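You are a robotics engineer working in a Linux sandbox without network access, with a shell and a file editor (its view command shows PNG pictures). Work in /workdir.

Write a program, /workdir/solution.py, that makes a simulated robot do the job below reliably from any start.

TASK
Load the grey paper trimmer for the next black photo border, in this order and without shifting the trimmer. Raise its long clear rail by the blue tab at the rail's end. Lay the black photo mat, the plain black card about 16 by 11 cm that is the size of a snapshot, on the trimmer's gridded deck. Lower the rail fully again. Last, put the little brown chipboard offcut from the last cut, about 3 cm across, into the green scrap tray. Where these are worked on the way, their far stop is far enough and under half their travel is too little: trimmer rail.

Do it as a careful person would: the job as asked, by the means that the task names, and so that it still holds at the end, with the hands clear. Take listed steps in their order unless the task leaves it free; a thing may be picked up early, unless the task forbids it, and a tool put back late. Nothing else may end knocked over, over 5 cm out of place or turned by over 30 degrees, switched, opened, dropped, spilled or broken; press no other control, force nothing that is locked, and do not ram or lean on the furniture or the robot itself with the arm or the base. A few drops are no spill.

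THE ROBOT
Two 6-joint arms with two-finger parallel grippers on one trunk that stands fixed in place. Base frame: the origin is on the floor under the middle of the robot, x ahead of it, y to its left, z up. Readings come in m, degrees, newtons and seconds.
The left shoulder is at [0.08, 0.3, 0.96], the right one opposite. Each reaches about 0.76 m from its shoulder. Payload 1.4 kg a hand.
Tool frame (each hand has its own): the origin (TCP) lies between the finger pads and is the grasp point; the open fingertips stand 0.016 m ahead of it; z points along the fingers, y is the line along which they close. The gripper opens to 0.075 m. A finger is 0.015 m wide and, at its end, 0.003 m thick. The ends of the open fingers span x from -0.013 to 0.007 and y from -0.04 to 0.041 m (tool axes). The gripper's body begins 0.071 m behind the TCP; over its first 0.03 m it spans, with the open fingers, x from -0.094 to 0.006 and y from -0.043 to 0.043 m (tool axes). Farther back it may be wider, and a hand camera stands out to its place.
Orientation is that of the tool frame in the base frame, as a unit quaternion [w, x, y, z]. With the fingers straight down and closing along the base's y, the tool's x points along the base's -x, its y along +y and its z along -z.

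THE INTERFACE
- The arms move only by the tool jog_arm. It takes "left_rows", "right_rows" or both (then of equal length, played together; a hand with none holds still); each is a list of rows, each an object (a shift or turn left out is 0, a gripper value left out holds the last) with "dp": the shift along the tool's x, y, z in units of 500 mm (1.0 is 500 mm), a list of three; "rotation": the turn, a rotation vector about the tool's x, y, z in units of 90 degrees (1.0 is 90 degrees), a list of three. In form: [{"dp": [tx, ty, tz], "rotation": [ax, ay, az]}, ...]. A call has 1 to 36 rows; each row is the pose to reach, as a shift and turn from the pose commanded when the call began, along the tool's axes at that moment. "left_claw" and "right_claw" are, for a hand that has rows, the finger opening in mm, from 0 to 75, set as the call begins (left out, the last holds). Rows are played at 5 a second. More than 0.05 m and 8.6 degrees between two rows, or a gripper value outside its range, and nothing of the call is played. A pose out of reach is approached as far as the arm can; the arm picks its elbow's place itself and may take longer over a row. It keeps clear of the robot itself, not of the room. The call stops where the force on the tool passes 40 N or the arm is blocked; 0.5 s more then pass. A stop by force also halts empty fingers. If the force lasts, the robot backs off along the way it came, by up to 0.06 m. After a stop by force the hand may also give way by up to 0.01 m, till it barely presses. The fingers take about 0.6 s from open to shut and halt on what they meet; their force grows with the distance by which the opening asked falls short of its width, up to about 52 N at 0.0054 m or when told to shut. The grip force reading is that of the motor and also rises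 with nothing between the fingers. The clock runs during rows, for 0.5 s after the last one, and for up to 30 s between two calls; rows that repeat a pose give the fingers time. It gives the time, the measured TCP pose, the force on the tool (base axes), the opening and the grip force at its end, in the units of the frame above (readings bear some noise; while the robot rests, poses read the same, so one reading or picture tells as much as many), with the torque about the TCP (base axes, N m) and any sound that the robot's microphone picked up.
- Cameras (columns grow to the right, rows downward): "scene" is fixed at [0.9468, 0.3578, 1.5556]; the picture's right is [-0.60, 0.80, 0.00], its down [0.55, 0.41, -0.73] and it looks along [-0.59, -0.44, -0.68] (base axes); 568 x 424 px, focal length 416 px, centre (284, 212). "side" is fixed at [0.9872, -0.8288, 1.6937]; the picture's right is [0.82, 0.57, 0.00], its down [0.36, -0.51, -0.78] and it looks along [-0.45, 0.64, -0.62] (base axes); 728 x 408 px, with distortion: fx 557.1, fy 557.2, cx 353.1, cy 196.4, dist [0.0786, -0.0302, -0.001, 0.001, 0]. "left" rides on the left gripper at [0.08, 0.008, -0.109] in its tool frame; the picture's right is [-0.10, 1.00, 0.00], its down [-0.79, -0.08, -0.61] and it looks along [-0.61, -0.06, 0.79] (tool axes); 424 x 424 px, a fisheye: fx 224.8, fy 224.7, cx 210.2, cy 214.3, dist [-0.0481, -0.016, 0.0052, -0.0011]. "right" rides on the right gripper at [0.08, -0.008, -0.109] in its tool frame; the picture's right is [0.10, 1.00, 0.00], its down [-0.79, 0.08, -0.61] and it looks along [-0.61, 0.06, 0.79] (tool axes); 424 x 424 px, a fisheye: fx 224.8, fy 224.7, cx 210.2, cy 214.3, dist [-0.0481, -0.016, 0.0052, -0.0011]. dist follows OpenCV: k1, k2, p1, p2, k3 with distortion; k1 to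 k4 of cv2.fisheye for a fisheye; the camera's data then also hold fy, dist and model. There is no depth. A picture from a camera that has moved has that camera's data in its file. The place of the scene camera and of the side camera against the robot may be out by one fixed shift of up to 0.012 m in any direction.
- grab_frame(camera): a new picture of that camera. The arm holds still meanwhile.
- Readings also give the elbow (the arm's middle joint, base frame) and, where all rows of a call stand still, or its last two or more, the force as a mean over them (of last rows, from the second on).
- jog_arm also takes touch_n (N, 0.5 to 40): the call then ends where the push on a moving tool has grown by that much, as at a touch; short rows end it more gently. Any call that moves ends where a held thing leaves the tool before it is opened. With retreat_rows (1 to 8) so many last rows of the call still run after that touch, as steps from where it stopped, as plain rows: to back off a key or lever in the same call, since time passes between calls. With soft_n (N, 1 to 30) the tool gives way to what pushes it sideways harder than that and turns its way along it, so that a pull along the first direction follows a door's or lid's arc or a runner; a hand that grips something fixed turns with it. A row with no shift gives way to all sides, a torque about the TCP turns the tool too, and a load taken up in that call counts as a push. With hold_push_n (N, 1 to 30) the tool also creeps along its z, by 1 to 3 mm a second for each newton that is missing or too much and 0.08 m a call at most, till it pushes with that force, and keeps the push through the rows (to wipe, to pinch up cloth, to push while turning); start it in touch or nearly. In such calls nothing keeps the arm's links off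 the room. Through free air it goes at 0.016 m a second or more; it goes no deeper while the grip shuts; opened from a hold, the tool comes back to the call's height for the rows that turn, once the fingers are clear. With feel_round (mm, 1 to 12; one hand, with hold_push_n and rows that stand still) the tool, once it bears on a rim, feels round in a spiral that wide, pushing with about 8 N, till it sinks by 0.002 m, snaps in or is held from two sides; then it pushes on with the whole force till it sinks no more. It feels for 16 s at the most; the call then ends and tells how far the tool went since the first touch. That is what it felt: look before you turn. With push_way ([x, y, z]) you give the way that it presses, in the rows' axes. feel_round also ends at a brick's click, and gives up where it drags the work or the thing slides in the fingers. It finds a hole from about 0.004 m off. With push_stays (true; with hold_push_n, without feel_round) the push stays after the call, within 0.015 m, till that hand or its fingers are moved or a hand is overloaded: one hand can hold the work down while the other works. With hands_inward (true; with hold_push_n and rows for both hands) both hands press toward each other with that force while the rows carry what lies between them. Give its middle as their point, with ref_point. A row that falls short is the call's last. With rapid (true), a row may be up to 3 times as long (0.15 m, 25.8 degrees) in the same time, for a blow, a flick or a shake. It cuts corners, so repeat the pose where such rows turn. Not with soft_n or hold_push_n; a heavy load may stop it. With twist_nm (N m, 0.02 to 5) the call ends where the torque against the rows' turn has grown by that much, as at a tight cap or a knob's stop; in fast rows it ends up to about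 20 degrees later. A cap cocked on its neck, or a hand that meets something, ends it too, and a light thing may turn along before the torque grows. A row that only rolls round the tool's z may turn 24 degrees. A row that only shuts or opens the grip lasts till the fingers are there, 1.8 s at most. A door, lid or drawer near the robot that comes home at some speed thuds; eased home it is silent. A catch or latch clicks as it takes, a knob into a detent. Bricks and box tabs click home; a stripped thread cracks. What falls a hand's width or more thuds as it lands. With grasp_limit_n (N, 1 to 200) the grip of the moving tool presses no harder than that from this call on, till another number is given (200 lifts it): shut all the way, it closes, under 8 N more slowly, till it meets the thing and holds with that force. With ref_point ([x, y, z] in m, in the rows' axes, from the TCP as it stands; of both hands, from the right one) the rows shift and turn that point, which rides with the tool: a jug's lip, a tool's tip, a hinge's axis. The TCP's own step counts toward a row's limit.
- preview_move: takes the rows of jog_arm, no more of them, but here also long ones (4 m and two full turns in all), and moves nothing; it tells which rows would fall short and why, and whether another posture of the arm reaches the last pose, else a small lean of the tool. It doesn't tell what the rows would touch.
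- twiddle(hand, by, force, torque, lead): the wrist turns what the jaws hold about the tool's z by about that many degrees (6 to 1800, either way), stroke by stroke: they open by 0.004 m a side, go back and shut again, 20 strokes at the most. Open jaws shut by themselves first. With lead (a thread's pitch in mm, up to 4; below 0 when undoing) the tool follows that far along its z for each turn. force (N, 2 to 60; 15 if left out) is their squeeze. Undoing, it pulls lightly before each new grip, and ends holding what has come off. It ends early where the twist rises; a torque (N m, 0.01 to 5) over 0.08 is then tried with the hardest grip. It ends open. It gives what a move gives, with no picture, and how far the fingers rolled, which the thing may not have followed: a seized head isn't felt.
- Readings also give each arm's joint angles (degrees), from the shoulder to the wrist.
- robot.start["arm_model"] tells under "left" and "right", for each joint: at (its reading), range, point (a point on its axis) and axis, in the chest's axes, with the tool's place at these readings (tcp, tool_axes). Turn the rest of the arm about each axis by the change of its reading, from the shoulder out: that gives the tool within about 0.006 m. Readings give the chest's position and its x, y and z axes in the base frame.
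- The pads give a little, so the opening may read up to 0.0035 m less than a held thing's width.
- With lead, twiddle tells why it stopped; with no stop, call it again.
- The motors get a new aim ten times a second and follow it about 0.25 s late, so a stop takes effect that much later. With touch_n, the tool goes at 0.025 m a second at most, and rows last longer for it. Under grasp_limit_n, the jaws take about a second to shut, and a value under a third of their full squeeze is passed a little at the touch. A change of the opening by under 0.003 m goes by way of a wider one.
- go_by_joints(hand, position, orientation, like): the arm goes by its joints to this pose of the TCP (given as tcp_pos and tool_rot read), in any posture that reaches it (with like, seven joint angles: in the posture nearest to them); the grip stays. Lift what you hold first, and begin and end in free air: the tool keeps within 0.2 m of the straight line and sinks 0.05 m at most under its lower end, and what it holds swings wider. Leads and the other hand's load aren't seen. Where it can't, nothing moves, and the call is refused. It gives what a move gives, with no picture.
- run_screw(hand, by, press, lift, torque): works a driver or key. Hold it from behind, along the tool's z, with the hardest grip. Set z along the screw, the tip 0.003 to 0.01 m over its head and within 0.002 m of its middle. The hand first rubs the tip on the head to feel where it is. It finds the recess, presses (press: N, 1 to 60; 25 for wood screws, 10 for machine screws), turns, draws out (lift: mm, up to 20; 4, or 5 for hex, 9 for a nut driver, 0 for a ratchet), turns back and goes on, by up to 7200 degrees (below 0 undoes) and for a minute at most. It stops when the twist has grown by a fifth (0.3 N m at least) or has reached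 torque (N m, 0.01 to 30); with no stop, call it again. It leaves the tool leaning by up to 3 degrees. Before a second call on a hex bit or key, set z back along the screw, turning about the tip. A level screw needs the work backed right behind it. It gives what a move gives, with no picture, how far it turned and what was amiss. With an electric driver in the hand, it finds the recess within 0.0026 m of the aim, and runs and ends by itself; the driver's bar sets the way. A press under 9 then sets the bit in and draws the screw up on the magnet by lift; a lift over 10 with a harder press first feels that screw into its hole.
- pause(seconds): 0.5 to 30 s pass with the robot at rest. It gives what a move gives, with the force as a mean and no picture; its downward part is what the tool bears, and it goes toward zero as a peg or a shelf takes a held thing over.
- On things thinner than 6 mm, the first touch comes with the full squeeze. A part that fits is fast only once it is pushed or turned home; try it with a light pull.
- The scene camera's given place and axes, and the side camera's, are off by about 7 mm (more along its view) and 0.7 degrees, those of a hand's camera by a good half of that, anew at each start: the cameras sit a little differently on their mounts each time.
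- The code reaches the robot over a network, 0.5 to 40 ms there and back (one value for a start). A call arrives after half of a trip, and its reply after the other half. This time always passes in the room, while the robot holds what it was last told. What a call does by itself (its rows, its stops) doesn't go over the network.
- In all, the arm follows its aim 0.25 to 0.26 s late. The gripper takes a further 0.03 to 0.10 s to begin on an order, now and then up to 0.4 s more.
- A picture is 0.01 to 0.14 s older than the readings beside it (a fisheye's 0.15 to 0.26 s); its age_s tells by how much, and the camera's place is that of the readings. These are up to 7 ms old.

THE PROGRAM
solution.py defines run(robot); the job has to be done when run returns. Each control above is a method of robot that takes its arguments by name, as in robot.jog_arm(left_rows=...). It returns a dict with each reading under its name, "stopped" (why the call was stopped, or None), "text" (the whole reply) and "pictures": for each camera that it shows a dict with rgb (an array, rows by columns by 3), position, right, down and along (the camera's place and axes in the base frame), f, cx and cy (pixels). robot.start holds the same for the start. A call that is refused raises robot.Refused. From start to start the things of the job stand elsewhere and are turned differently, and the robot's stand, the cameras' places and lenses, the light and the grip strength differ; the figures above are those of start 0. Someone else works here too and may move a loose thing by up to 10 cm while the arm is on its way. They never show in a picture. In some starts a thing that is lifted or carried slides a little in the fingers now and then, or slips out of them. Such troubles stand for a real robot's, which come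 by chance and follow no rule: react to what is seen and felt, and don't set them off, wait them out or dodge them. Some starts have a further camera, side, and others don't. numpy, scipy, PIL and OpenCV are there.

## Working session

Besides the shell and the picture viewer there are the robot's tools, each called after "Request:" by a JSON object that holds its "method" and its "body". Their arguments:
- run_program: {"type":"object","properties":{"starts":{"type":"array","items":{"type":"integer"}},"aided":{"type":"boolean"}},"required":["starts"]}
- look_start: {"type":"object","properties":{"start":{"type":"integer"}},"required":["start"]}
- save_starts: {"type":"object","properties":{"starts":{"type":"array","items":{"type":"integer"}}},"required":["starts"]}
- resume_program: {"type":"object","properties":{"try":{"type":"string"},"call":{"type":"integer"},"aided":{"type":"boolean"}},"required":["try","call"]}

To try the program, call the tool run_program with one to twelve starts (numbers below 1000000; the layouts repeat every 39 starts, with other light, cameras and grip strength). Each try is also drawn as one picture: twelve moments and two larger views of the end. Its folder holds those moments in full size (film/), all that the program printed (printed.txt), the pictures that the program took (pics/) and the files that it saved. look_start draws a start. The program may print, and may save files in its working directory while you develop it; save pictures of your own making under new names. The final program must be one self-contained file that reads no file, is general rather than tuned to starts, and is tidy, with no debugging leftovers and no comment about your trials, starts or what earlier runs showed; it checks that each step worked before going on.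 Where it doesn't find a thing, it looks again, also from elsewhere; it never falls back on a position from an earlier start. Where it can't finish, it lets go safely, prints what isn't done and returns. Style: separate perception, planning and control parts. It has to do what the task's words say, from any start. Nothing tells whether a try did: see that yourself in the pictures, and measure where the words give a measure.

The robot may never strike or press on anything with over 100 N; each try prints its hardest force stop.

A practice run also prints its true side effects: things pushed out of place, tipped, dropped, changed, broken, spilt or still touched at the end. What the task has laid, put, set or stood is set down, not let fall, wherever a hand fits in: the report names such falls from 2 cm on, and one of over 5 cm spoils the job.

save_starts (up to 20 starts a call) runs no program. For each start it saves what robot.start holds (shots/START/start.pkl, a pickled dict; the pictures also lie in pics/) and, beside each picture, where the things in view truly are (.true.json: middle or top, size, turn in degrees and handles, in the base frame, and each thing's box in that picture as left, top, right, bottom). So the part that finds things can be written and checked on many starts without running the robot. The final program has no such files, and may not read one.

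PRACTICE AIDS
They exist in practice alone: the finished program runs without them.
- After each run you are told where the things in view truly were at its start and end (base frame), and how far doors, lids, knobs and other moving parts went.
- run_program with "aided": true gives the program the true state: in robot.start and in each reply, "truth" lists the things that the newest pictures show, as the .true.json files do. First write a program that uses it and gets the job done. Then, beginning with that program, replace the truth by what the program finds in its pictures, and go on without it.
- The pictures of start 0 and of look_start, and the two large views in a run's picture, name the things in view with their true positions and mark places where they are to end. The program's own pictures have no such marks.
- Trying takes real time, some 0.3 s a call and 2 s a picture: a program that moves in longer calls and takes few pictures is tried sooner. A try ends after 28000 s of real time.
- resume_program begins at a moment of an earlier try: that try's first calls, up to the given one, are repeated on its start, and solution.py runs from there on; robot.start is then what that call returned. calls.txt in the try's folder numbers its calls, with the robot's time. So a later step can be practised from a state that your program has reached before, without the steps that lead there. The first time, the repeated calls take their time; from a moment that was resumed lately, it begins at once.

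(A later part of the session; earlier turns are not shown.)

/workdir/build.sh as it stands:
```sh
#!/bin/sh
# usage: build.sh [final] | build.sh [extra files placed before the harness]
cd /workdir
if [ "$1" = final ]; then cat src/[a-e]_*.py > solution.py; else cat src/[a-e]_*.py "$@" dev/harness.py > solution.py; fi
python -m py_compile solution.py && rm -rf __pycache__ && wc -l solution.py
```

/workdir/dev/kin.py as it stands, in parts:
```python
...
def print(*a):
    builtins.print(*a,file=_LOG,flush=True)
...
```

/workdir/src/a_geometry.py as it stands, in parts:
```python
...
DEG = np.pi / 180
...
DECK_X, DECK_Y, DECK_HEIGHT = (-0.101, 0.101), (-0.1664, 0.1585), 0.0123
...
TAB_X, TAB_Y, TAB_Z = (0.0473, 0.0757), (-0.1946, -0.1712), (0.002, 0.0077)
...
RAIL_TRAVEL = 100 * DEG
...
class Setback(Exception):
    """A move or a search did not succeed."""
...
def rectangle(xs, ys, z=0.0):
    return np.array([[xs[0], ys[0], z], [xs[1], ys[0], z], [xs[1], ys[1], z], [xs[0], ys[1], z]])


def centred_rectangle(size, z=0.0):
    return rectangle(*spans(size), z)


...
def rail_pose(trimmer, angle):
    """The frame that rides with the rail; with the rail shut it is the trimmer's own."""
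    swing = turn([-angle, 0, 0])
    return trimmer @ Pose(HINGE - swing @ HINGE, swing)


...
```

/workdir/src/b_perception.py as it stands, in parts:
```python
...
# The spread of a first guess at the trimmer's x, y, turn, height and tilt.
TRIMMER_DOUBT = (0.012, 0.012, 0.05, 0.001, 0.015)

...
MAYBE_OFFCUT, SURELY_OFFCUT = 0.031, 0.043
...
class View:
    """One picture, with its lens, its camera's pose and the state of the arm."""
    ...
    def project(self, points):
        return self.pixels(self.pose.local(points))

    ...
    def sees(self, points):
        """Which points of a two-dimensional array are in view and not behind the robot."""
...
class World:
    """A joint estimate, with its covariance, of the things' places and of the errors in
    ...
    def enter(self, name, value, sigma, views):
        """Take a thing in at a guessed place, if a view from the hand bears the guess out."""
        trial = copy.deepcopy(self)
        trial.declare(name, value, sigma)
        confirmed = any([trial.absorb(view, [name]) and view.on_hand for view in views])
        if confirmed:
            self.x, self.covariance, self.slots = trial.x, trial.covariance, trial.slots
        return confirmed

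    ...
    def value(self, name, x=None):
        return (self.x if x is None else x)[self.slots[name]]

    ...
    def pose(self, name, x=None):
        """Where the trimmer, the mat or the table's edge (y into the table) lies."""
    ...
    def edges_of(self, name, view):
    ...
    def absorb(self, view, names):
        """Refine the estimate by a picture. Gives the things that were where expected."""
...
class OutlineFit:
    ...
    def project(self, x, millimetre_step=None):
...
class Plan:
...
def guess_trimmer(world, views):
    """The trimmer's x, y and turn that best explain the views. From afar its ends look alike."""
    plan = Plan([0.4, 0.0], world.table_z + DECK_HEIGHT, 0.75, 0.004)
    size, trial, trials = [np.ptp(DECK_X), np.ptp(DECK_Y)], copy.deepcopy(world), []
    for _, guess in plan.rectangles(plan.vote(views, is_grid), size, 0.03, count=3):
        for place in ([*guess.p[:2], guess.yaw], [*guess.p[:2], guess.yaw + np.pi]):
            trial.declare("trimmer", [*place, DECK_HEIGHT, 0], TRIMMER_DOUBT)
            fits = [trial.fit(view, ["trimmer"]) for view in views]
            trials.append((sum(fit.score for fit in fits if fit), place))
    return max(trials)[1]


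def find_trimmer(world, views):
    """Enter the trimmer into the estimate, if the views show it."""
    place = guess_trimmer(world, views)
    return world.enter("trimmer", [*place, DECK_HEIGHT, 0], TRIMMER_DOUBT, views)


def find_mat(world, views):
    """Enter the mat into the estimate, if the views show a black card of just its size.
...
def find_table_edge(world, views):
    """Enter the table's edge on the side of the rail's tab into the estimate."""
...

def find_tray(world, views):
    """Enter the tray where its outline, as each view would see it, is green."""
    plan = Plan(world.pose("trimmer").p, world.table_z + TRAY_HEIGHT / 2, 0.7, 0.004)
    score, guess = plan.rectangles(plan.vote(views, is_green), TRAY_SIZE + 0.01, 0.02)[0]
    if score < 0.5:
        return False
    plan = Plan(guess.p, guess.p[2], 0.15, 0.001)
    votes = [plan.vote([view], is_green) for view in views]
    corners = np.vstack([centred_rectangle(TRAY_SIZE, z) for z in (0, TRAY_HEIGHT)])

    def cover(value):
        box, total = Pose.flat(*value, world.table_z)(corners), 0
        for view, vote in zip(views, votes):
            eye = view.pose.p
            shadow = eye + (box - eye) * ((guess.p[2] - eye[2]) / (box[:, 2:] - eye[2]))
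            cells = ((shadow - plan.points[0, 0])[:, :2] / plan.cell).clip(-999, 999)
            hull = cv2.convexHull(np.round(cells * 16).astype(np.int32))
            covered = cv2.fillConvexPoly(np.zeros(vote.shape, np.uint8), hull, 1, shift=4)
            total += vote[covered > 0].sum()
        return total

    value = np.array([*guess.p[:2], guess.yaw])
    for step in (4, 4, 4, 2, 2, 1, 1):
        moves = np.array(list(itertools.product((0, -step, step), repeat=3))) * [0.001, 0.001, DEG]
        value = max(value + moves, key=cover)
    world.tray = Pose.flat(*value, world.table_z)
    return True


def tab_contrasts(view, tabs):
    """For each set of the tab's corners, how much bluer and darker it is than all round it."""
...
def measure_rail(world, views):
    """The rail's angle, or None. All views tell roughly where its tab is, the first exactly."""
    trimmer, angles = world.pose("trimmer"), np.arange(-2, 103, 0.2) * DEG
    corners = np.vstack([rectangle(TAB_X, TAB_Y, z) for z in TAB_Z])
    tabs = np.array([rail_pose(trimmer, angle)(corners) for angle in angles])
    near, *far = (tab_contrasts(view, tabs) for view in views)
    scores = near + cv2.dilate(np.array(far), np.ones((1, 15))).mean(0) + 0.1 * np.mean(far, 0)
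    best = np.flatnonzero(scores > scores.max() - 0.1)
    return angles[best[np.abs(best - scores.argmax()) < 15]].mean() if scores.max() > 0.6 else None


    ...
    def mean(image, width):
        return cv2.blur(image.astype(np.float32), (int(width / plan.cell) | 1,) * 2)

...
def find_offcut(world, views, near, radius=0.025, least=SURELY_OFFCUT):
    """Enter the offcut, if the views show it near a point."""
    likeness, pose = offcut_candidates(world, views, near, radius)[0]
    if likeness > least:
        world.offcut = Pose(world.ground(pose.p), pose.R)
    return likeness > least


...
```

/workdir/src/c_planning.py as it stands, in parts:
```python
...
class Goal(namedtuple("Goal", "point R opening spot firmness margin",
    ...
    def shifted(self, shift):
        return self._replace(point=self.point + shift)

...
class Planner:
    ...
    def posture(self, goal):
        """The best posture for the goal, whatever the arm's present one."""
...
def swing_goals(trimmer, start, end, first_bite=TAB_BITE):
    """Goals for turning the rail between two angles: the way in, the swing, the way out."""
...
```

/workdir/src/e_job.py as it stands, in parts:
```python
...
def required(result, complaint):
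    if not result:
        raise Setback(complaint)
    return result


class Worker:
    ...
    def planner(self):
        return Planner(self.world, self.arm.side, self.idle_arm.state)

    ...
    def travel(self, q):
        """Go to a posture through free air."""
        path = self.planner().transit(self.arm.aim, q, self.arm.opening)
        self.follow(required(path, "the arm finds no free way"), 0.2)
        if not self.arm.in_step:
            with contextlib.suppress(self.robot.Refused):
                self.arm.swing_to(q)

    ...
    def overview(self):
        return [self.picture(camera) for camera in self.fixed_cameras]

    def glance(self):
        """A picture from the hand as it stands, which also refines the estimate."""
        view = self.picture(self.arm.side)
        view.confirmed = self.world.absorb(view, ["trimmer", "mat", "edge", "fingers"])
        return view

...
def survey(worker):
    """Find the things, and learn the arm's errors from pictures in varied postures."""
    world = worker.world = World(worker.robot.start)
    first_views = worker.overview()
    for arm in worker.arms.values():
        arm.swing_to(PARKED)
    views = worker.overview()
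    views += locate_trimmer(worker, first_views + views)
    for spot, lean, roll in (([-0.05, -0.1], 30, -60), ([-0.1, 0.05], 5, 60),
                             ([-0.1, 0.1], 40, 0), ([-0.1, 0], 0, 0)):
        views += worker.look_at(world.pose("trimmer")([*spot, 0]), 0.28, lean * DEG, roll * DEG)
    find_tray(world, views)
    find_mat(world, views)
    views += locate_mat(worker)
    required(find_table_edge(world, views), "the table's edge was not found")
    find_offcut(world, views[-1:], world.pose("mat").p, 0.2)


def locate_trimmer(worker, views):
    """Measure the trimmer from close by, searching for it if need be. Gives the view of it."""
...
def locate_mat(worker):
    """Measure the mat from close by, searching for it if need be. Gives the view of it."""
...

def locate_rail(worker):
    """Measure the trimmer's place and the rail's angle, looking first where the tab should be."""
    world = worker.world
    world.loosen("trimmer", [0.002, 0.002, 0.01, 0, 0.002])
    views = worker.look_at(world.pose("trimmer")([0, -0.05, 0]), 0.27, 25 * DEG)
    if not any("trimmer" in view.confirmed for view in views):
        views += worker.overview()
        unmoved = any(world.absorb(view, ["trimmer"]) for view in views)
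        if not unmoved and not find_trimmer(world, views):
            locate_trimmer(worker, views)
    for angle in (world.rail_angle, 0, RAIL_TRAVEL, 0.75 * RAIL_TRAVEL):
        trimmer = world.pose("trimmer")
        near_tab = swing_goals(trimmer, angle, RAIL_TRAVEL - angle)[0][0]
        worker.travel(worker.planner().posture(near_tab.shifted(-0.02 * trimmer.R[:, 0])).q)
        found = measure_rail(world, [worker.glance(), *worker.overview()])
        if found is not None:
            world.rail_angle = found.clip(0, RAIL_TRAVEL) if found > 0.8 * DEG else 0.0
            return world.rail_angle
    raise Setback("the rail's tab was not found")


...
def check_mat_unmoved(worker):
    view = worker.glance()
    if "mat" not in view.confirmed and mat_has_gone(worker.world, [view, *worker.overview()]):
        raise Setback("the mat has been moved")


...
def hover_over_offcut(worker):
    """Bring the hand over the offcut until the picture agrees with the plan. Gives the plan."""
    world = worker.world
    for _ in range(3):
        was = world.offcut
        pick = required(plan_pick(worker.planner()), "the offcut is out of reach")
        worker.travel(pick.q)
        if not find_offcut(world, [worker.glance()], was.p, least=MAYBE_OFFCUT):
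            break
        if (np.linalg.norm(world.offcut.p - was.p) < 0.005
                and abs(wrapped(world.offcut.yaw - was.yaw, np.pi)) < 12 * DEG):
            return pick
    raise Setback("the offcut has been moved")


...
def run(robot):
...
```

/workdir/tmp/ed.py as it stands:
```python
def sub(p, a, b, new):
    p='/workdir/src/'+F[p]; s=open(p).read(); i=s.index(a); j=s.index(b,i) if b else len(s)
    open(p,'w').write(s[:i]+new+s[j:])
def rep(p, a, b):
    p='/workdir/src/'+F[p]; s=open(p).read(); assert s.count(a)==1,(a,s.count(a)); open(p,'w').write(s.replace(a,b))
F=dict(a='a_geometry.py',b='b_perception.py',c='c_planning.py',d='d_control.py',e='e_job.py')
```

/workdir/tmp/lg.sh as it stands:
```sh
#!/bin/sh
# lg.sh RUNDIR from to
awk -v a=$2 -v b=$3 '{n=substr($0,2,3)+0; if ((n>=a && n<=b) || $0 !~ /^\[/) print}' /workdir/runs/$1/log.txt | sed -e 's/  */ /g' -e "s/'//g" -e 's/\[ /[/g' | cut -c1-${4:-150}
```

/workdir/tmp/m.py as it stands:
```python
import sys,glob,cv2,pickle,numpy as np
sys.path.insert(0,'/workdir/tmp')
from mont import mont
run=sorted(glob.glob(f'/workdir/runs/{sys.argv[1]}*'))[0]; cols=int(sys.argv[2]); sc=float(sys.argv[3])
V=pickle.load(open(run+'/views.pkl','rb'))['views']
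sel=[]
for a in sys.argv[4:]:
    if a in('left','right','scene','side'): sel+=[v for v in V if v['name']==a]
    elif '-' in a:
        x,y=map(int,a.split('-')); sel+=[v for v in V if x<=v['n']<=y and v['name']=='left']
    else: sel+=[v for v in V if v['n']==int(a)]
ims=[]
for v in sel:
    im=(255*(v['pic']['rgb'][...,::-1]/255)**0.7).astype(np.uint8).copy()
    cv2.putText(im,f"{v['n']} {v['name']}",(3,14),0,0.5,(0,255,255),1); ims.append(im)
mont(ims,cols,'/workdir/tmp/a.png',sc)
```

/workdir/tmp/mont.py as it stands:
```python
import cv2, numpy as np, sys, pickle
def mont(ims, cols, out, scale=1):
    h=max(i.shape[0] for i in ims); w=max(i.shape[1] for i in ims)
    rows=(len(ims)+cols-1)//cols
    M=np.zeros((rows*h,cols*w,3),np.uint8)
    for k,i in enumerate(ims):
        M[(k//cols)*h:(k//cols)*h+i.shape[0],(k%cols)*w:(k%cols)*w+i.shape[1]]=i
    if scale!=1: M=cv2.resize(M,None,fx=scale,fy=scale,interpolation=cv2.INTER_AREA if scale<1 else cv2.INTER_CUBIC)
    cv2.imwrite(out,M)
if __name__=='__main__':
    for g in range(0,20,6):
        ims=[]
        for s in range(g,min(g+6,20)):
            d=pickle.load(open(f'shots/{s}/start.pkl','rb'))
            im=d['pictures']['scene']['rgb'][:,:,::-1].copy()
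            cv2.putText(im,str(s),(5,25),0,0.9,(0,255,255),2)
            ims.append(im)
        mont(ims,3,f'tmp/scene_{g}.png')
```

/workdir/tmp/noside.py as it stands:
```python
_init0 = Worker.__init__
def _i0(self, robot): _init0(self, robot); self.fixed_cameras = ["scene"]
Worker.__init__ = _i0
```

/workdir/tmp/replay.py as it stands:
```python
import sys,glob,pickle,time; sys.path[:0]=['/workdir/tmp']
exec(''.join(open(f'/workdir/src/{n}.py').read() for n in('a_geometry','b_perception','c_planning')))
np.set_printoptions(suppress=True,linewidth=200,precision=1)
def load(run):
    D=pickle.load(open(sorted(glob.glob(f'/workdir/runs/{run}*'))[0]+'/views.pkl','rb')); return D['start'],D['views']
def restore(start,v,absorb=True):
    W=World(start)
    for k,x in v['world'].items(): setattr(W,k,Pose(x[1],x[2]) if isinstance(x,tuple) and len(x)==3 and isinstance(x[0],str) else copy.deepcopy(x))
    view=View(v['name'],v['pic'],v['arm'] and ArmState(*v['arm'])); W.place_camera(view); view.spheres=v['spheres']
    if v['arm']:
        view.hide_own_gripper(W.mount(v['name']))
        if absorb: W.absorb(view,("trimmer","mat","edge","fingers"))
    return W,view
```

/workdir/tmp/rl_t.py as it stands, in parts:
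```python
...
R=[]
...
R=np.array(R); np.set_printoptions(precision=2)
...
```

```bash
cd /workdir/tmp; cat > t2.py <<'EOF'
from replay import *
from mont import mont
start,V=load(sys.argv[1]); ims=[]; true=float(sys.argv[2])
for n in map(int,sys.argv[3:]):
    v=[v for v in V if v['n']==n][0]; W,view=restore(start,v); T=W.pose('trimmer')
    corners = np.vstack([rectangle(TAB_X, TAB_Y, z) for z in TAB_Z]); A=np.arange(90,103,1.0)
    tabs=np.array([rail_pose(T,a*DEG)(corners) for a in A]); print(n,(100*tab_contrasts(view,tabs)).round().astype(int),'tilt',W.value('trimmer')[4]/DEG)
    c=view.project(rail_pose(T,true*DEG)(corners)); m=c.mean(0).round().astype(int); r=70 if view.on_hand else 35; s=280//r
    im=(255*(v['pic']['rgb'][...,::-1]/255)**0.7).astype(np.uint8)[max(m[1]-r,0):m[1]+r,max(m[0]-r,0):m[0]+r]
    im=cv2.resize(im,None,fx=s,fy=s,interpolation=cv2.INTER_CUBIC)
    cv2.polylines(im,[cv2.convexHull(((c-np.maximum(m-r,0)+0.5)*s).astype(np.int32))],True,(0,0,255)); ims.append(im)
mont(ims,3,'/workdir/tmp/a.png',0.8)
EOF
python t2.py 048_start230 98 75 76
```

```text
75 [ 0  1  0  0  0  1  0  0 66  0  0  1  0] tilt 1.1878794323023332
76 [ 0  0  0  0 85 78  0  0  0  0  0  0  0] tilt 1.1878794323023332
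```

View /workdir/tmp/a.png

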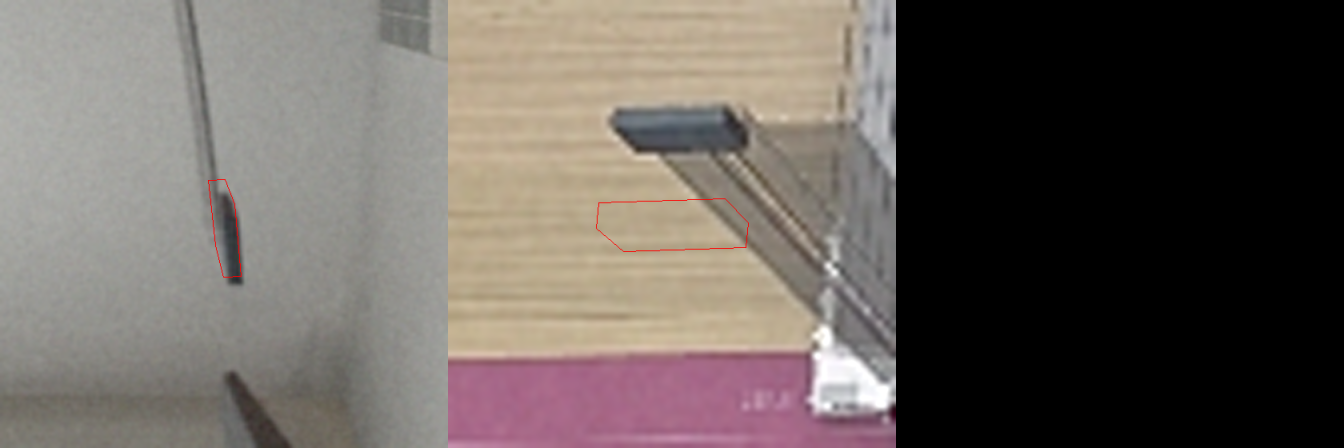

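```bash
cd /workdir/tmp; cat rl_data.py rl_t.py | cut -c1-220; cat > t3.py <<'EOF'
from replay import *
start,V=load(sys.argv[1])
for v in V:
    if v['n']<22 or v['name']=='scene':
        w=v['world']; print(v['n'],v['name'],w['x'][w['slots']['scene']]*[1e3,1e3,1e3,57,57,57],w['x'][w['slots'][('left','base')]]*[1e3,1e3,1e3,57,57,57],w['x'][w['slots']['table']]*1e3) if v['n'] in (8,16,18,76) else 0
v=[v for v in V if v['n']==21][0]; W,view=restore(start,v); v0=V[1]
im=cv2.resize((255*(v0['pic']['rgb'][...,::-1]/255)**0.7).astype(np.uint8),None,fx=4,fy=4,interpolation=cv2.INTER_CUBIC); view.spheres=[]
for name in ("trimmer","mat","edge"):
    for p in view.project(W.pose(name)(W.edges_of(name,view).points)): cv2.circle(im,tuple(np.round(4*p+1.5).astype(int).tolist()),1,(0,0,255),-1)
c=(4*view.project(W.pose('trimmer')([-0.1,0,0]))).astype(int); cv2.imwrite('a.png',im[c[1]-320:c[1]+320,c[0]-420:c[0]+420])
EOF
python t3.py 048_start230
```

```text
from replay import *
import os
R=[]
for run in sorted(os.listdir('/workdir/runs')):
    if run[:3] not in ('032','036','037','038','041') and run[:3]<'042': continue
    try: D=pickle.load(open(f'/workdir/runs/{run}/views.pkl','rb'))
    except FileNotFoundError: continue
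    start,V=D['start'],D['views']
    if 'arm_model' not in start: continue
    for i,v in enumerate(V):
        if v['where'].endswith('locate_rail>glance'):
            R.append((run,v['n'],{k:(x if k!='pictures' else {s:x[s] for s in SIDES}) for k,x in start.items() if k not in('truth','text')},V[i:i+3]))
pickle.dump(R,open('rl.pkl','wb')); print(len(R))
from replay import *
src=open('/workdir/src/b_perception.py').read(); s=src[src.index('def measure_rail'):]; s=s[:s.index('    best = np.flat')]+'    return angles,scores,near\n'; exec(s.replace('measure_rail','sc'))
R=[]
for run,n,start,V in pickle.load(open('rl.pkl','rb')):
    W,view=restore(start,V[0]); views=[view]+[restore(start,u)[1] for u in V[1:]]
    exp=W.rail_angle/DEG; row=[exp]
    for vs in (views,views[:2]):
        a,s,nr=sc(W,vs); a=a/DEG; m=measure_rail(W,vs); m=-9 if m is None else m/DEG; near=np.abs(a-m)<3
        row+=[m,s.max(),s.max()-s[~near].max(),nr[near].max(initial=0)]
    R.append(row)
    if abs(row[1]-min(exp,99.3))>(1.5 if exp else 0.6) or abs(row[1]-row[5])>0.5 or min(row[3],row[7])<0.2: print(run,n,np.round(row,2).tolist())
R=np.array(R); np.set_printoptions(precision=2)
for m in (R[:,0]==0,R[:,0]>0): print(np.percentile(R[m],[0,5,50,95,100],axis=0))
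8 left [ 0.2 -2.3  9.6  0.2  0.  -0.1] [ 0.2  7.9  0.6 -0.6 -0.1  0.5] [772.5]
16 left [ 0.8  2.7  6.8 -0.2  0.1 -0.1] [ 4.  12.4  3.9 -0.6 -0.6  0.8] [767.1]
18 left [ 1.6  2.2  7.4 -0.1  0.1 -0.1] [ 2.3 13.1  3.9 -0.3 -0.6  0.8] [766.9]
76 scene [ 1.5  1.2 10.1 -0.2  0.2 -0. ] [ 0.5 13.9  4.2  0.1 -0.6  0.7] [766.3]
```

View /workdir/tmp/a.png

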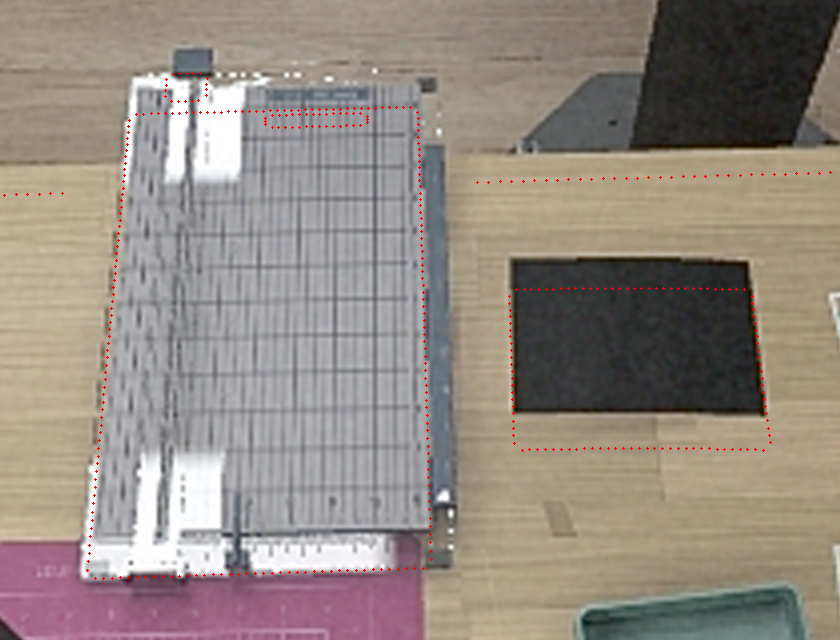

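```bash
cd /workdir/tmp; cat > e1.py <<'EOF'
from ed import *
rep('b','if a view from the hand bears the guess out','if one of the views bears the guess out')
rep('b','any([trial.absorb(view, [name]) and view.on_hand for view in views])','any([trial.absorb(view, [name]) for view in views])')
rep('b','''    """Enter the trimmer into the estimate, if the views show it."""
    place = guess_trimmer(world, views)
    return world.enter("trimmer", [*place, DECK_HEIGHT, 0], TRIMMER_DOUBT, views)
''','''    """Enter the trimmer into the estimate, if a view from the hand shows it. From afar its
    two ends look alike, and a line of its grid can be taken for its border."""
    value = [*guess_trimmer(world, views), DECK_HEIGHT, 0]
    return world.enter("trimmer", value, TRIMMER_DOUBT, [view for view in views if view.on_hand])
''')
rep('b',' that best explain the views. From afar its ends look alike."""',' that best explain the views."""')
rep('b','(0.012, 0.012, 0.05, 0.001, 0.015)','(0.02, 0.02, 0.05, 0.001, 0.015)')
rep('b','np.ones((1, 15))','np.ones((1, 41))')
rep('e','''    views = worker.overview()
    views += locate_trimmer(worker, first_views + views)
''','''    far_views = worker.overview()
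    views = locate_trimmer(worker, first_views + far_views)
''')
rep('e','''    find_tray(world, views)
    find_mat(world, views)
    views += locate_mat(worker)
    required(find_table_edge(world, views), "the table's edge was not found")
''','''    find_mat(world, views + far_views)
    find_tray(world, views + far_views)
    views += locate_mat(worker)
    required(find_table_edge(world, views + far_views), "the table's edge was not found")
    for view in far_views:
        world.absorb(view, ["trimmer"])
''')
sub('e','    for angle in (world.rail_angle, 0, RAIL_TRAVEL, 0.75','''    raise Setback("the rail's tab''','''    for angle in (world.rail_angle, 0, RAIL_TRAVEL, 0.75 * RAIL_TRAVEL):
        if look_at_tab(worker, angle):
            if abs(world.rail_angle - angle) > 10 * DEG:
                look_at_tab(worker, world.rail_angle)
            return world.rail_angle
''')
rep('e','''def locate_rail(worker):''','''def look_at_tab(worker, angle):
    """Measure the rail from near where its tab would be at this angle. Tells if it was seen."""
    world, trimmer = worker.world, worker.world.pose("trimmer")
    near_tab = swing_goals(trimmer, angle, RAIL_TRAVEL - angle)[0][0]
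    worker.travel(worker.planner().posture(near_tab.shifted(-0.02 * trimmer.R[:, 0])).q)
    found = measure_rail(world, [worker.glance(), *worker.overview()])
    if found is not None:
        world.rail_angle = min(found, RAIL_TRAVEL) if found > 0.8 * DEG else 0.0
    return found is not None


def locate_rail(worker):''')
EOF
python e1.py; sed -i "s/V\[i:i+3\]))/[u for k,u in enumerate(V[i:i+3]) if k==0 or u['name']!='left']))/" rl_data.py; python rl_data.py; timeout 550 python rl_t.py
```

```text
210
032_start1 22 [0.0, 1.3, 1.8, 0.96, 0.97, 1.3, 1.64, 0.7, 0.97]
032_start1 81 [99.0, 99.7, 1.45, 0.69, 0.67, 99.7, 1.14, 0.18, 0.67]
032_start1 97 [0.0, 1.3, 1.76, 0.93, 0.9, 1.3, 1.6, 0.65, 0.9]
032_start41 22 [0.0, 1.7, 1.84, 0.76, 0.97, 1.7, 1.75, 0.71, 0.97]
032_start41 96 [0.0, 1.2, 1.77, 0.75, 0.94, 1.2, 1.71, 0.66, 0.94]
032_start50 22 [0.0, -0.0, 1.31, 0.66, 0.9, -0.0, 1.08, 0.14, 0.9]
032_start50 96 [0.0, -0.2, 1.3, 0.61, 0.89, -0.2, 1.13, 0.15, 0.89]
032_start8 22 [0.0, 1.1, 1.96, 0.98, 0.97, 1.1, 1.96, 1.0, 0.97]
032_start8 95 [0.0, 1.0, 1.95, 0.95, 0.96, 1.0, 1.94, 0.98, 0.96]
036_start105 22 [0.0, 1.9, 1.37, 0.66, 0.92, 1.9, 1.82, 0.73, 0.92]
036_start105 96 [0.0, 1.8, 1.16, 0.45, 0.75, 1.8, 1.57, 0.48, 0.75]
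036_start106 96 [0.0, -0.9, 1.94, 1.0, 0.99, -0.9, 1.96, 1.0, 0.99]
036_start81 22 [0.0, -1.3, 1.49, 0.48, 0.63, -1.3, 1.63, 0.57, 0.63]
036_start81 97 [0.0, -1.3, 1.45, 0.44, 0.6, -1.4, 1.59, 0.52, 0.6]
036_start82 96 [0.0, -1.2, 1.86, 0.88, 0.91, -1.2, 1.89, 0.82, 0.91]
036_start84 95 [0.0, 1.2, 1.62, 0.82, 0.77, 1.2, 1.73, 0.75, 0.77]
036_start85 22 [0.0, 1.5, 1.96, 0.96, 0.97, 1.5, 2.04, 1.02, 0.97]
036_start85 97 [0.0, 1.0, 1.92, 1.21, 0.94, 1.0, 2.0, 0.97, 0.94]
036_start87 22 [0.0, 1.0, 2.04, 1.07, 0.99, 1.0, 2.05, 1.05, 0.99]
036_start87 40 [100.0, 101.1, 1.76, 0.78, 0.77, 101.1, 1.76, 0.76, 0.77]
036_start87 80 [100.0, 101.1, 1.77, 0.79, 0.76, 101.1, 1.76, 0.75, 0.76]
036_start87 95 [0.0, 1.1, 2.04, 0.96, 0.98, 1.1, 2.06, 0.93, 0.98]
037_start46 97 [0.0, -0.9, 1.52, 1.0, 0.99, -0.9, 1.33, 0.75, 0.99]
037_start52 22 [0.0, 2.3, 1.95, 0.92, 0.91, 2.3, 1.94, 0.87, 0.91]
037_start52 94 [0.0, 1.9, 1.97, 0.94, 0.93, 1.9, 1.96, 0.9, 0.93]
037_start55 22 [0.0, -1.3, 1.76, 0.94, 0.98, -1.3, 1.61, 0.57, 0.98]
037_start55 97 [0.0, -1.3, 1.7, 0.96, 0.98, -1.3, 1.51, 0.47, 0.98]
037_start60 39 [100.0, 97.5, 1.79, 0.84, 0.79, 97.5, 1.73, 0.81, 0.79]
037_start60 95 [0.0, 1.3, 1.57, 0.84, 0.8, 1.3, 1.36, 0.72, 0.8]
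037_start71 22 [0.0, 2.1, 1.68, 0.95, 0.96, 2.1, 1.58, 0.99, 0.96]
037_start71 96 [0.0, 2.1, 1.55, 0.91, 0.92, 2.1, 1.36, 0.95, 0.92]
037_start85 22 [0.0, 1.2, 1.97, 0.97, 0.98, 1.2, 2.05, 1.03, 0.98]
037_start85 97 [0.0, 1.1, 1.96, 0.97, 0.97, 1.1, 2.04, 1.01, 0.97]
038_start132 39 [100.0, 94.8, 1.24, 0.37, 0.4, 94.8, 1.15, 0.35, 0.4]
038_start132 203 [0.0, 0.3, 0.77, 0.41, 0.48, -9.0, 0.54, 0.0, 0.0]
038_start42 22 [0.0, 0.8, 1.64, 0.86, 0.82, 0.8, 1.51, 0.75, 0.82]
038_start43 39 [100.0, 97.7, 1.49, 0.63, 0.65, 97.7, 1.68, 0.69, 0.65]
038_start43 96 [0.0, -1.0, 1.55, 0.96, 0.98, -1.0, 1.85, 0.97, 0.98]
038_start45 39 [100.0, 96.2, 1.63, 0.64, 0.61, 96.2, 1.59, 0.56, 0.61]
038_start45 95 [0.0, 0.9, 1.35, 0.81, 0.68, 0.9, 1.11, 0.31, 0.68]
038_start48 22 [0.0, 1.9, 1.5, 0.96, 0.97, 1.9, 1.0, 0.51, 0.97]
038_start48 40 [100.0, 100.9, 1.66, 0.7, 0.67, 100.9, 1.54, 0.64, 0.67]
038_start48 95 [0.0, 1.6, 1.47, 0.95, 0.95, 1.6, 0.95, 0.49, 0.95]
038_start49 97 [0.0, -0.6, 0.93, 0.49, 0.93, -0.6, 0.93, 0.49, 0.93]
041_start171 97 [0.0, -1.0, 1.5, 1.0, 0.98, -1.0, 2.02, 1.02, 0.98]
041_start2053 22 [0.0, 1.6, 1.73, 0.95, 0.98, 1.6, 1.6, 0.92, 0.98]
041_start2053 98 [0.0, 1.1, 1.73, 0.96, 0.99, 1.1, 1.65, 0.93, 0.99]
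041_start4057 40 [100.0, 98.6, 0.64, 0.22, 0.49, 70.2, 0.78, 0.03, 0.02]
041_start4057 55 [100.0, 97.6, 1.13, 0.64, 0.64, 97.6, 1.53, 0.64, 0.64]
041_start5058 22 [0.0, 2.0, 1.66, 0.95, 0.98, 2.0, 1.73, 0.97, 0.98]
041_start5058 112 [99.4, 100.9, 1.56, 0.72, 0.68, 100.9, 1.77, 0.74, 0.68]
041_start5058 127 [0.0, 1.9, 1.62, 0.97, 0.98, 1.9, 1.72, 0.97, 0.98]
041_start6059 22 [0.0, 2.2, 1.94, 0.87, 0.99, 2.2, 2.04, 0.95, 0.99]
041_start6059 96 [0.0, 1.8, 1.92, 0.88, 0.99, 1.8, 1.97, 0.96, 0.99]
041_start7061 22 [0.0, -0.6, 1.7, 0.96, 0.98, -0.6, 1.54, 0.94, 0.98]
041_start7061 127 [0.0, -1.3, 1.63, 0.98, 0.98, -1.3, 1.38, 0.88, 0.98]
046_start215 20 [0.0, -0.6, 1.39, 0.76, 0.78, -0.6, 1.39, 0.76, 0.78]
046_start222 20 [0.0, 1.0, 1.36, 0.85, 0.95, 1.0, 1.36, 0.85, 0.95]
046_start230 57 [0.0, 56.2, 0.71, 0.04, 0.0, 56.2, 0.71, 0.04, 0.0]
047_start240 36 [100.0, -9.0, 0.27, 0.0, 0.0, -9.0, 0.27, 0.0, 0.0]
047_start240 52 [100.0, 94.8, 1.08, 0.37, 0.36, 94.8, 1.08, 0.37, 0.36]
047_start249 98 [98.3, 100.8, 1.49, 0.47, 0.41, 100.8, 1.49, 0.47, 0.41]
047_start249 112 [0.0, 1.7, 1.97, 0.93, 0.98, 1.7, 1.97, 0.93, 0.98]
047_start255 88 [0.0, 0.9, 2.04, 0.98, 0.97, 0.9, 2.04, 0.98, 0.97]
047_start71 20 [0.0, 2.4, 1.66, 0.97, 0.94, 2.4, 1.66, 0.97, 0.94]
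047_start71 89 [0.0, 2.0, 1.47, 0.99, 0.95, 2.0, 1.47, 0.99, 0.95]
048_start230 20 [0.0, 0.7, 1.67, 0.83, 0.99, 0.7, 1.67, 0.83, 0.99]
048_start230 75 [94.0, 98.1, 1.69, 0.62, 0.71, 98.1, 1.69, 0.62, 0.71]
048_start230 89 [0.0, 95.4, 1.07, 0.1, 0.0, 95.4, 1.07, 0.1, 0.0]
048_start230 103 [0.0, 96.6, 1.06, 0.1, 0.0, 96.6, 1.06, 0.1, 0.0]
048_start230 120 [0.0, 92.4, 1.08, 0.1, 0.0, 92.4, 1.08, 0.1, 0.0]
048_start230 135 [0.0, 93.6, 1.07, 0.1, 0.0, 93.6, 1.07, 0.1, 0.0]
[[ 0.   -1.3   0.71  0.04  0.   -9.    0.54  0.    0.  ]
 [ 0.   -1.15  1.02  0.41  0.48 -1.28  0.96  0.11  0.12]
 [ 0.    0.4   1.7   0.95  0.98  0.4   1.71  0.88  0.98]
 [ 0.    2.37  2.05  1.08  0.99  2.37  2.05  1.07  0.99]
 [ 0.   96.6   2.07  1.21  0.99 96.6   2.07  1.15  0.99]]
[[ 94.    -9.     0.27   0.     0.    -9.     0.27   0.     0.  ]
 [ 98.53  96.48   1.02   0.38   0.42  96.21   0.91   0.33   0.41]
 [100.    99.2    1.58   0.74   0.71  99.2    1.59   0.71   0.71]
 [100.   100.7    1.81   0.88   0.85 100.7    1.85   0.88   0.85]
 [100.   101.1    1.87   1.     0.89 101.1    1.94   1.04   0.89]]
```

```bash
cd /workdir/tmp; cat >> replay.py <<'EOF'
def convert(run,start,V):
    if run[:3]>='048': return
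    W=World(start); Rs={('left','mount'):W.mounts['left'].R}
    for v in V:
        if v['name'] in('scene','side') and v['name'] not in Rs: Rs[v['name']]=View(v['name'],v['pic'],None).stated.R
    for v in V:
        w=v['world']; A=np.eye(len(w['x']))
        for k,R in Rs.items(): s=w['slots'][k]; A[s,s]=np.kron(np.eye(2),R.T)
        w['x']=A@w['x']; w['covariance']=A@w['covariance']@A.T
EOF
sed -i "s/^    W,view=restore(start,V\[0\]);/    convert(run,start,V); W,view=restore(start,V[0]);/; s/^for run,n,start,V in pickle.load(open('rl.pkl','rb')):/for run,n,start,V in [r for r in pickle.load(open('rl.pkl','rb')) if r[0] not in ('046_start230','047_start240','047_start249','038_start132','036_start81')]:/" rl_t.py; timeout 550 python rl_t.py | tail -42
```

```text
037_start60 39 [100.0, 96.6, 1.81, 0.81, 0.74, 96.6, 1.83, 0.79, 0.74]
038_start45 39 [100.0, 96.2, 1.85, 0.83, 0.77, 96.2, 1.85, 0.81, 0.77]
046_start222 20 [0.0, 0.9, 2.02, 1.07, 0.98, 0.9, 2.02, 1.07, 0.98]
048_start230 20 [0.0, 0.7, 1.67, 0.83, 0.99, 0.7, 1.67, 0.83, 0.99]
048_start230 75 [94.0, 98.1, 1.69, 0.62, 0.71, 98.1, 1.69, 0.62, 0.71]
048_start230 89 [0.0, 95.4, 1.07, 0.1, 0.0, 95.4, 1.07, 0.1, 0.0]
048_start230 103 [0.0, 96.6, 1.06, 0.1, 0.0, 96.6, 1.06, 0.1, 0.0]
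048_start230 120 [0.0, 92.4, 1.08, 0.1, 0.0, 92.4, 1.08, 0.1, 0.0]
048_start230 135 [0.0, 93.6, 1.07, 0.1, 0.0, 93.6, 1.07, 0.1, 0.0]
[[ 0.   -0.1   1.06  0.1   0.   -0.1   0.98  0.1   0.  ]
 [ 0.    0.2   1.25  0.83  0.98  0.2   1.07  0.57  0.98]
 [ 0.    0.3   2.    1.05  0.99  0.3   2.04  1.04  0.99]
 [ 0.    0.73  2.07  1.08  0.99  0.73  2.07  1.08  0.99]
 [ 0.   96.6   2.07  1.08  0.99 96.6   2.08  1.09  0.99]]
[[ 94.    96.2    1.29   0.52   0.44  96.2    1.29   0.52   0.44]
 [ 98.77  98.05   1.37   0.61   0.62  98.05   1.38   0.61   0.62]
 [100.    99.4    1.76   0.82   0.76  99.4    1.76   0.81   0.76]
 [100.   100.22   1.88   0.91   0.84 100.22   1.89   0.9    0.84]
 [100.   100.6    1.92   0.93   0.87 100.6    1.91   0.92   0.87]]
```

```bash
cd /workdir/tmp; python - <<'EOF'
from ed import *
rep('e','if found > 0.8 * DEG else','if found > 1.5 * DEG else')
EOF
cd ..; ./build.sh tmp/noside.py; tmp/lg.sh 048_start240 92 158 140 | grep -v "absorb \|look_at\|photo\|back_off\|find_tray\|in_tray"
```

```text
1954 solution.py
[95 259] offcut_candidates => ((0.101, P[-323.5 101.4] 60), (0.026, P[-361.5 91.5] -0)) 1.7s
[97 263] offcut_candidates => ((0.033, P[-322.6 107.4] 27)) 0.9s
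[99 268] offcut_candidates => ((0.116, P[-322.1 103.4] 63)) 1.7s
[99 268] plan_pick => (1.080, [-1.1 0.1 2.4 0.7 1.6 0. ], G90) 1.3s
[100 273] cut>pick_offcut>hover_over_offcut>travel l tip [-322.5 102.9 47.2] miss [-0.1 -0.9 -0.8] F [0.6, 2.0, -0.4] w 74.6 0.1 
[101 273] offcut_candidates => ((0.020, P[-314.5 123.4] 27)) 0.8s
[101 273] SETBACK the offcut has been moved
[109 285] offcut_candidates => ((0.102, P[-323. 101.5] 60), (0.029, P[-526. 107.1] 120)) 1.7s
[111 289] offcut_candidates => ((0.079, P[-322.5 105. ] 63)) 0.9s
[113 294] offcut_candidates => ((0.119, P[-322. 103.] 63)) 1.7s
[113 294] plan_pick => (1.080, [-1.1 0.1 2.4 0.7 1.6 0. ], G90) 1.1s
[114 299] cut>pick_offcut>hover_over_offcut>travel l tip [-322.2 103.2 47.1] miss [0.1 -0.3 -0.9] F [0.0, 3.1, -0.6] w 74.6 0.0 
[115 299] TRUE chipboard offcut {centre: [0.226, 0.48, 0.761], yaw: 48.0, tilt: 0}
[115 299] offcut_candidates => ((0.020, P[-304.4 128.5] 171)) 0.8s
[115 299] SETBACK the offcut has been moved
[123 311] offcut_candidates => ((0.066, P[-242.1 97.9] 50), (0.028, P[-360.1 92.3] -0)) 1.5s
[125 314] offcut_candidates => ((0.075, P[-241.6 99.4] 48)) 0.8s
[127 319] offcut_candidates => ((0.080, P[-240.7 99.9] 48)) 1.7s
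[127 319] plan_pick => (1.080, [-0.8 0.3 2.2 0.7 1.6 0.1], G90) 1.5s
[128 325] cut>pick_offcut>hover_over_offcut>travel l tip [-241.4 100. 47. ] miss [-0.8 -0.2 -0.9] F [-1.5, -2.2, 0.4] w 74.6 0.1 
[129 325] offcut_candidates => ((0.076, P[-242.1 98.9] 48)) 0.8s
[130 328] bin_offcut>pick_offcut>grip l tip [-241. 100.1 47.2] miss [-0.4 -0. -0.7] F [-1.8, -1.7, -0.1] w 26.8 0.0 
[131 331] bin_offcut>pick_offcut>approach>trace l tip [-243.1 98.6 19.7] miss [-0.9 -0.6 0.4] F [0.6, -1.0, 2.2] w 26.8 0.0 
[132 333] bin_offcut>pick_offcut>approach>trace l tip [-241.8 99.1 0.1] miss [-0.3 -0.7 0.4] F [-0.1, -0.2, 2.2] w 26.8 0.5 
[133 334] bin_offcut>pick_offcut>trace l tip [-242.1 99.7 -0. ] miss [-0.5 -0.2 0.3] F [1.0, 0.5, 5.5] w 26.8 0.0 
[134 338] bin_offcut>pick_offcut>grip l tip [-242.1 100.3 1.3] miss [-0.4 0.4 1.6] F [-0.1, -0.4, 5.4] w 0.0 17.5 
[134 338] SETBACK the fingers missed the offcut
[140 347] TRUE chipboard offcut {centre: [0.226, 0.478, 0.761], yaw: 39.0, tilt: 0}
[143 351] offcut_candidates => ((0.059, P[-241.1 100.9] 40), (0.033, P[-436.1 116.4] 100)) 1.6s
[145 356] offcut_candidates => ((0.079, P[-241.6 97.4] 39)) 0.8s
[147 361] offcut_candidates => ((0.085, P[-240.6 98.4] 42)) 1.6s
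[147 361] plan_pick => (1.080, [-0.8 0.3 2.2 0.7 1.6 -0. ], G90) 1.1s
[148 366] cut>pick_offcut>hover_over_offcut>travel l tip [-240.8 98.4 48. ] miss [-0.4 -0.1 0. ] F [-2.0, -2.1, -0.3] w 74.6 0.0 
[149 366] offcut_candidates => ((0.082, P[-241.6 97.9] 42)) 0.9s
[150 369] bin_offcut>pick_offcut>grip l tip [-240.7 98. 47.6] miss [-0.3 -0.4 -0.4] F [-2.0, -1.2, 1.2] w 26.3 0.0 
[151 371] bin_offcut>pick_offcut>approach>trace l tip [-241.5 98.2 19.5] miss [-0.2 0.2 0.2] F [0.3, -0.4, 1.3] w 26.3 0.1 
[152 374] bin_offcut>pick_offcut>approach>trace l tip [-241.7 97.9 0.2] miss [-0.3 -0.1 0.3] F [-1.1, -1.4, 2.7] w 26.3 0.0 
[153 375] bin_offcut>pick_offcut>trace l tip [-241.6 98.2 0.1] miss [-0.2 0.1 0.2] F [0.8, 1.6, 2.9] w 26.3 0.0 
[154 378] bin_offcut>pick_offcut>grip l tip [-241.1 98. 0.1] miss [0.3 0. 0.3] F [1.6, 0.0, 3.3] w 12.7 6.7 
[155 380] bin_offcut>pick_offcut>trace l tip [-241.4 98.5 47.3] miss [-0.3 -0.5 -0.6] F [-1.2, -1.6, -2.2] w 12.7 6.7 
[155 380] plan_drop => (G90, G90, G90) 0.4s
[156 384] bin_offcut>trace l tip [-268.3 224.7 47.2] miss [-1.5 -0.7 -0.7] F [-0.7, -3.9, 1.0] w 12.7 6.2 
[157 384] TRUE chipboard offcut {centre: [0.2, 0.605, 0.808], yaw: 58.0, tilt: 1}
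```

```bash
cd /workdir/tmp; python m.py 048_start240 3 0.9 97 99 101
```

```text
(no output)
```

View /workdir/tmp/a.png

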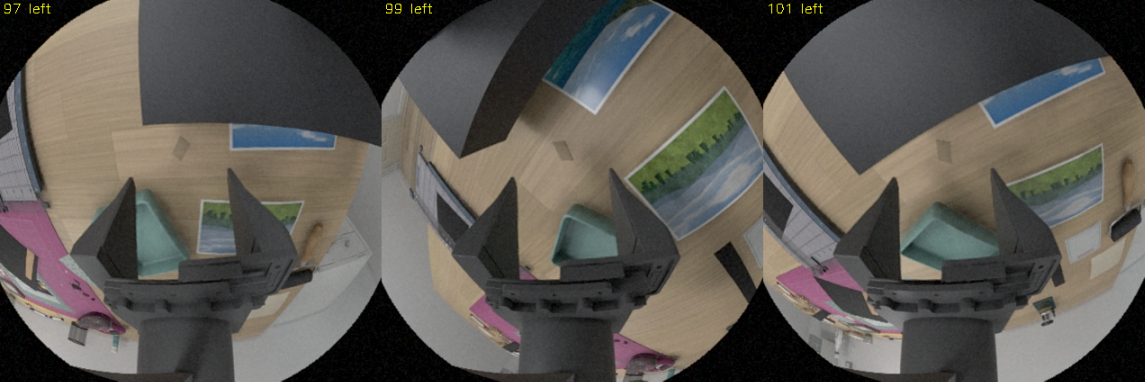

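```bash
cd /workdir/tmp; python - <<'EOF'
from ed import *
rep('e','''        if not find_offcut(world, [worker.glance()], was.p, least=MAYBE_OFFCUT):
''','''        view = worker.glance()
        is_in_view = view.sees(was(centred_rectangle([0.035, 0.035]))[None]).all()
        if is_in_view and not find_offcut(world, [view], was.p, least=MAYBE_OFFCUT):
''')
EOF
cat > t4.py <<'EOF'
from replay import *
import os
for run in sorted(os.listdir('/workdir/runs')):
    if run[:3] not in ('038','041','046','047','048'): continue
    start,V=load(run); V=[v for v in V if v['where'].endswith('hover_over_offcut>glance')]; convert(run,start,V)
    for v in V:
        W,view=restore(start,v,False); print(run[9:],int(view.sees(W.offcut(centred_rectangle([0.035, 0.035]))[None]).sum()),end='; ')
EOF
python t4.py; cd ..; ./build.sh tmp/noside.py
```

```text
132 4; 42 4; 43 4; 44 4; 45 3; 48 4; 49 4; 99 4; 1051 4; 171 4; 2053 4; 3056 4; 4057 4; 5058 4; 6059 4; 7061 4; 7061 4; 200 4; 215 4; 222 4; 230 4; 234 4; 249 4; 249 4; 255 4; 71 4; 240 2; 240 2; 240 4; 240 4; 249 4; 281 4; 314 4; 339 4; 1956 solution.py
```

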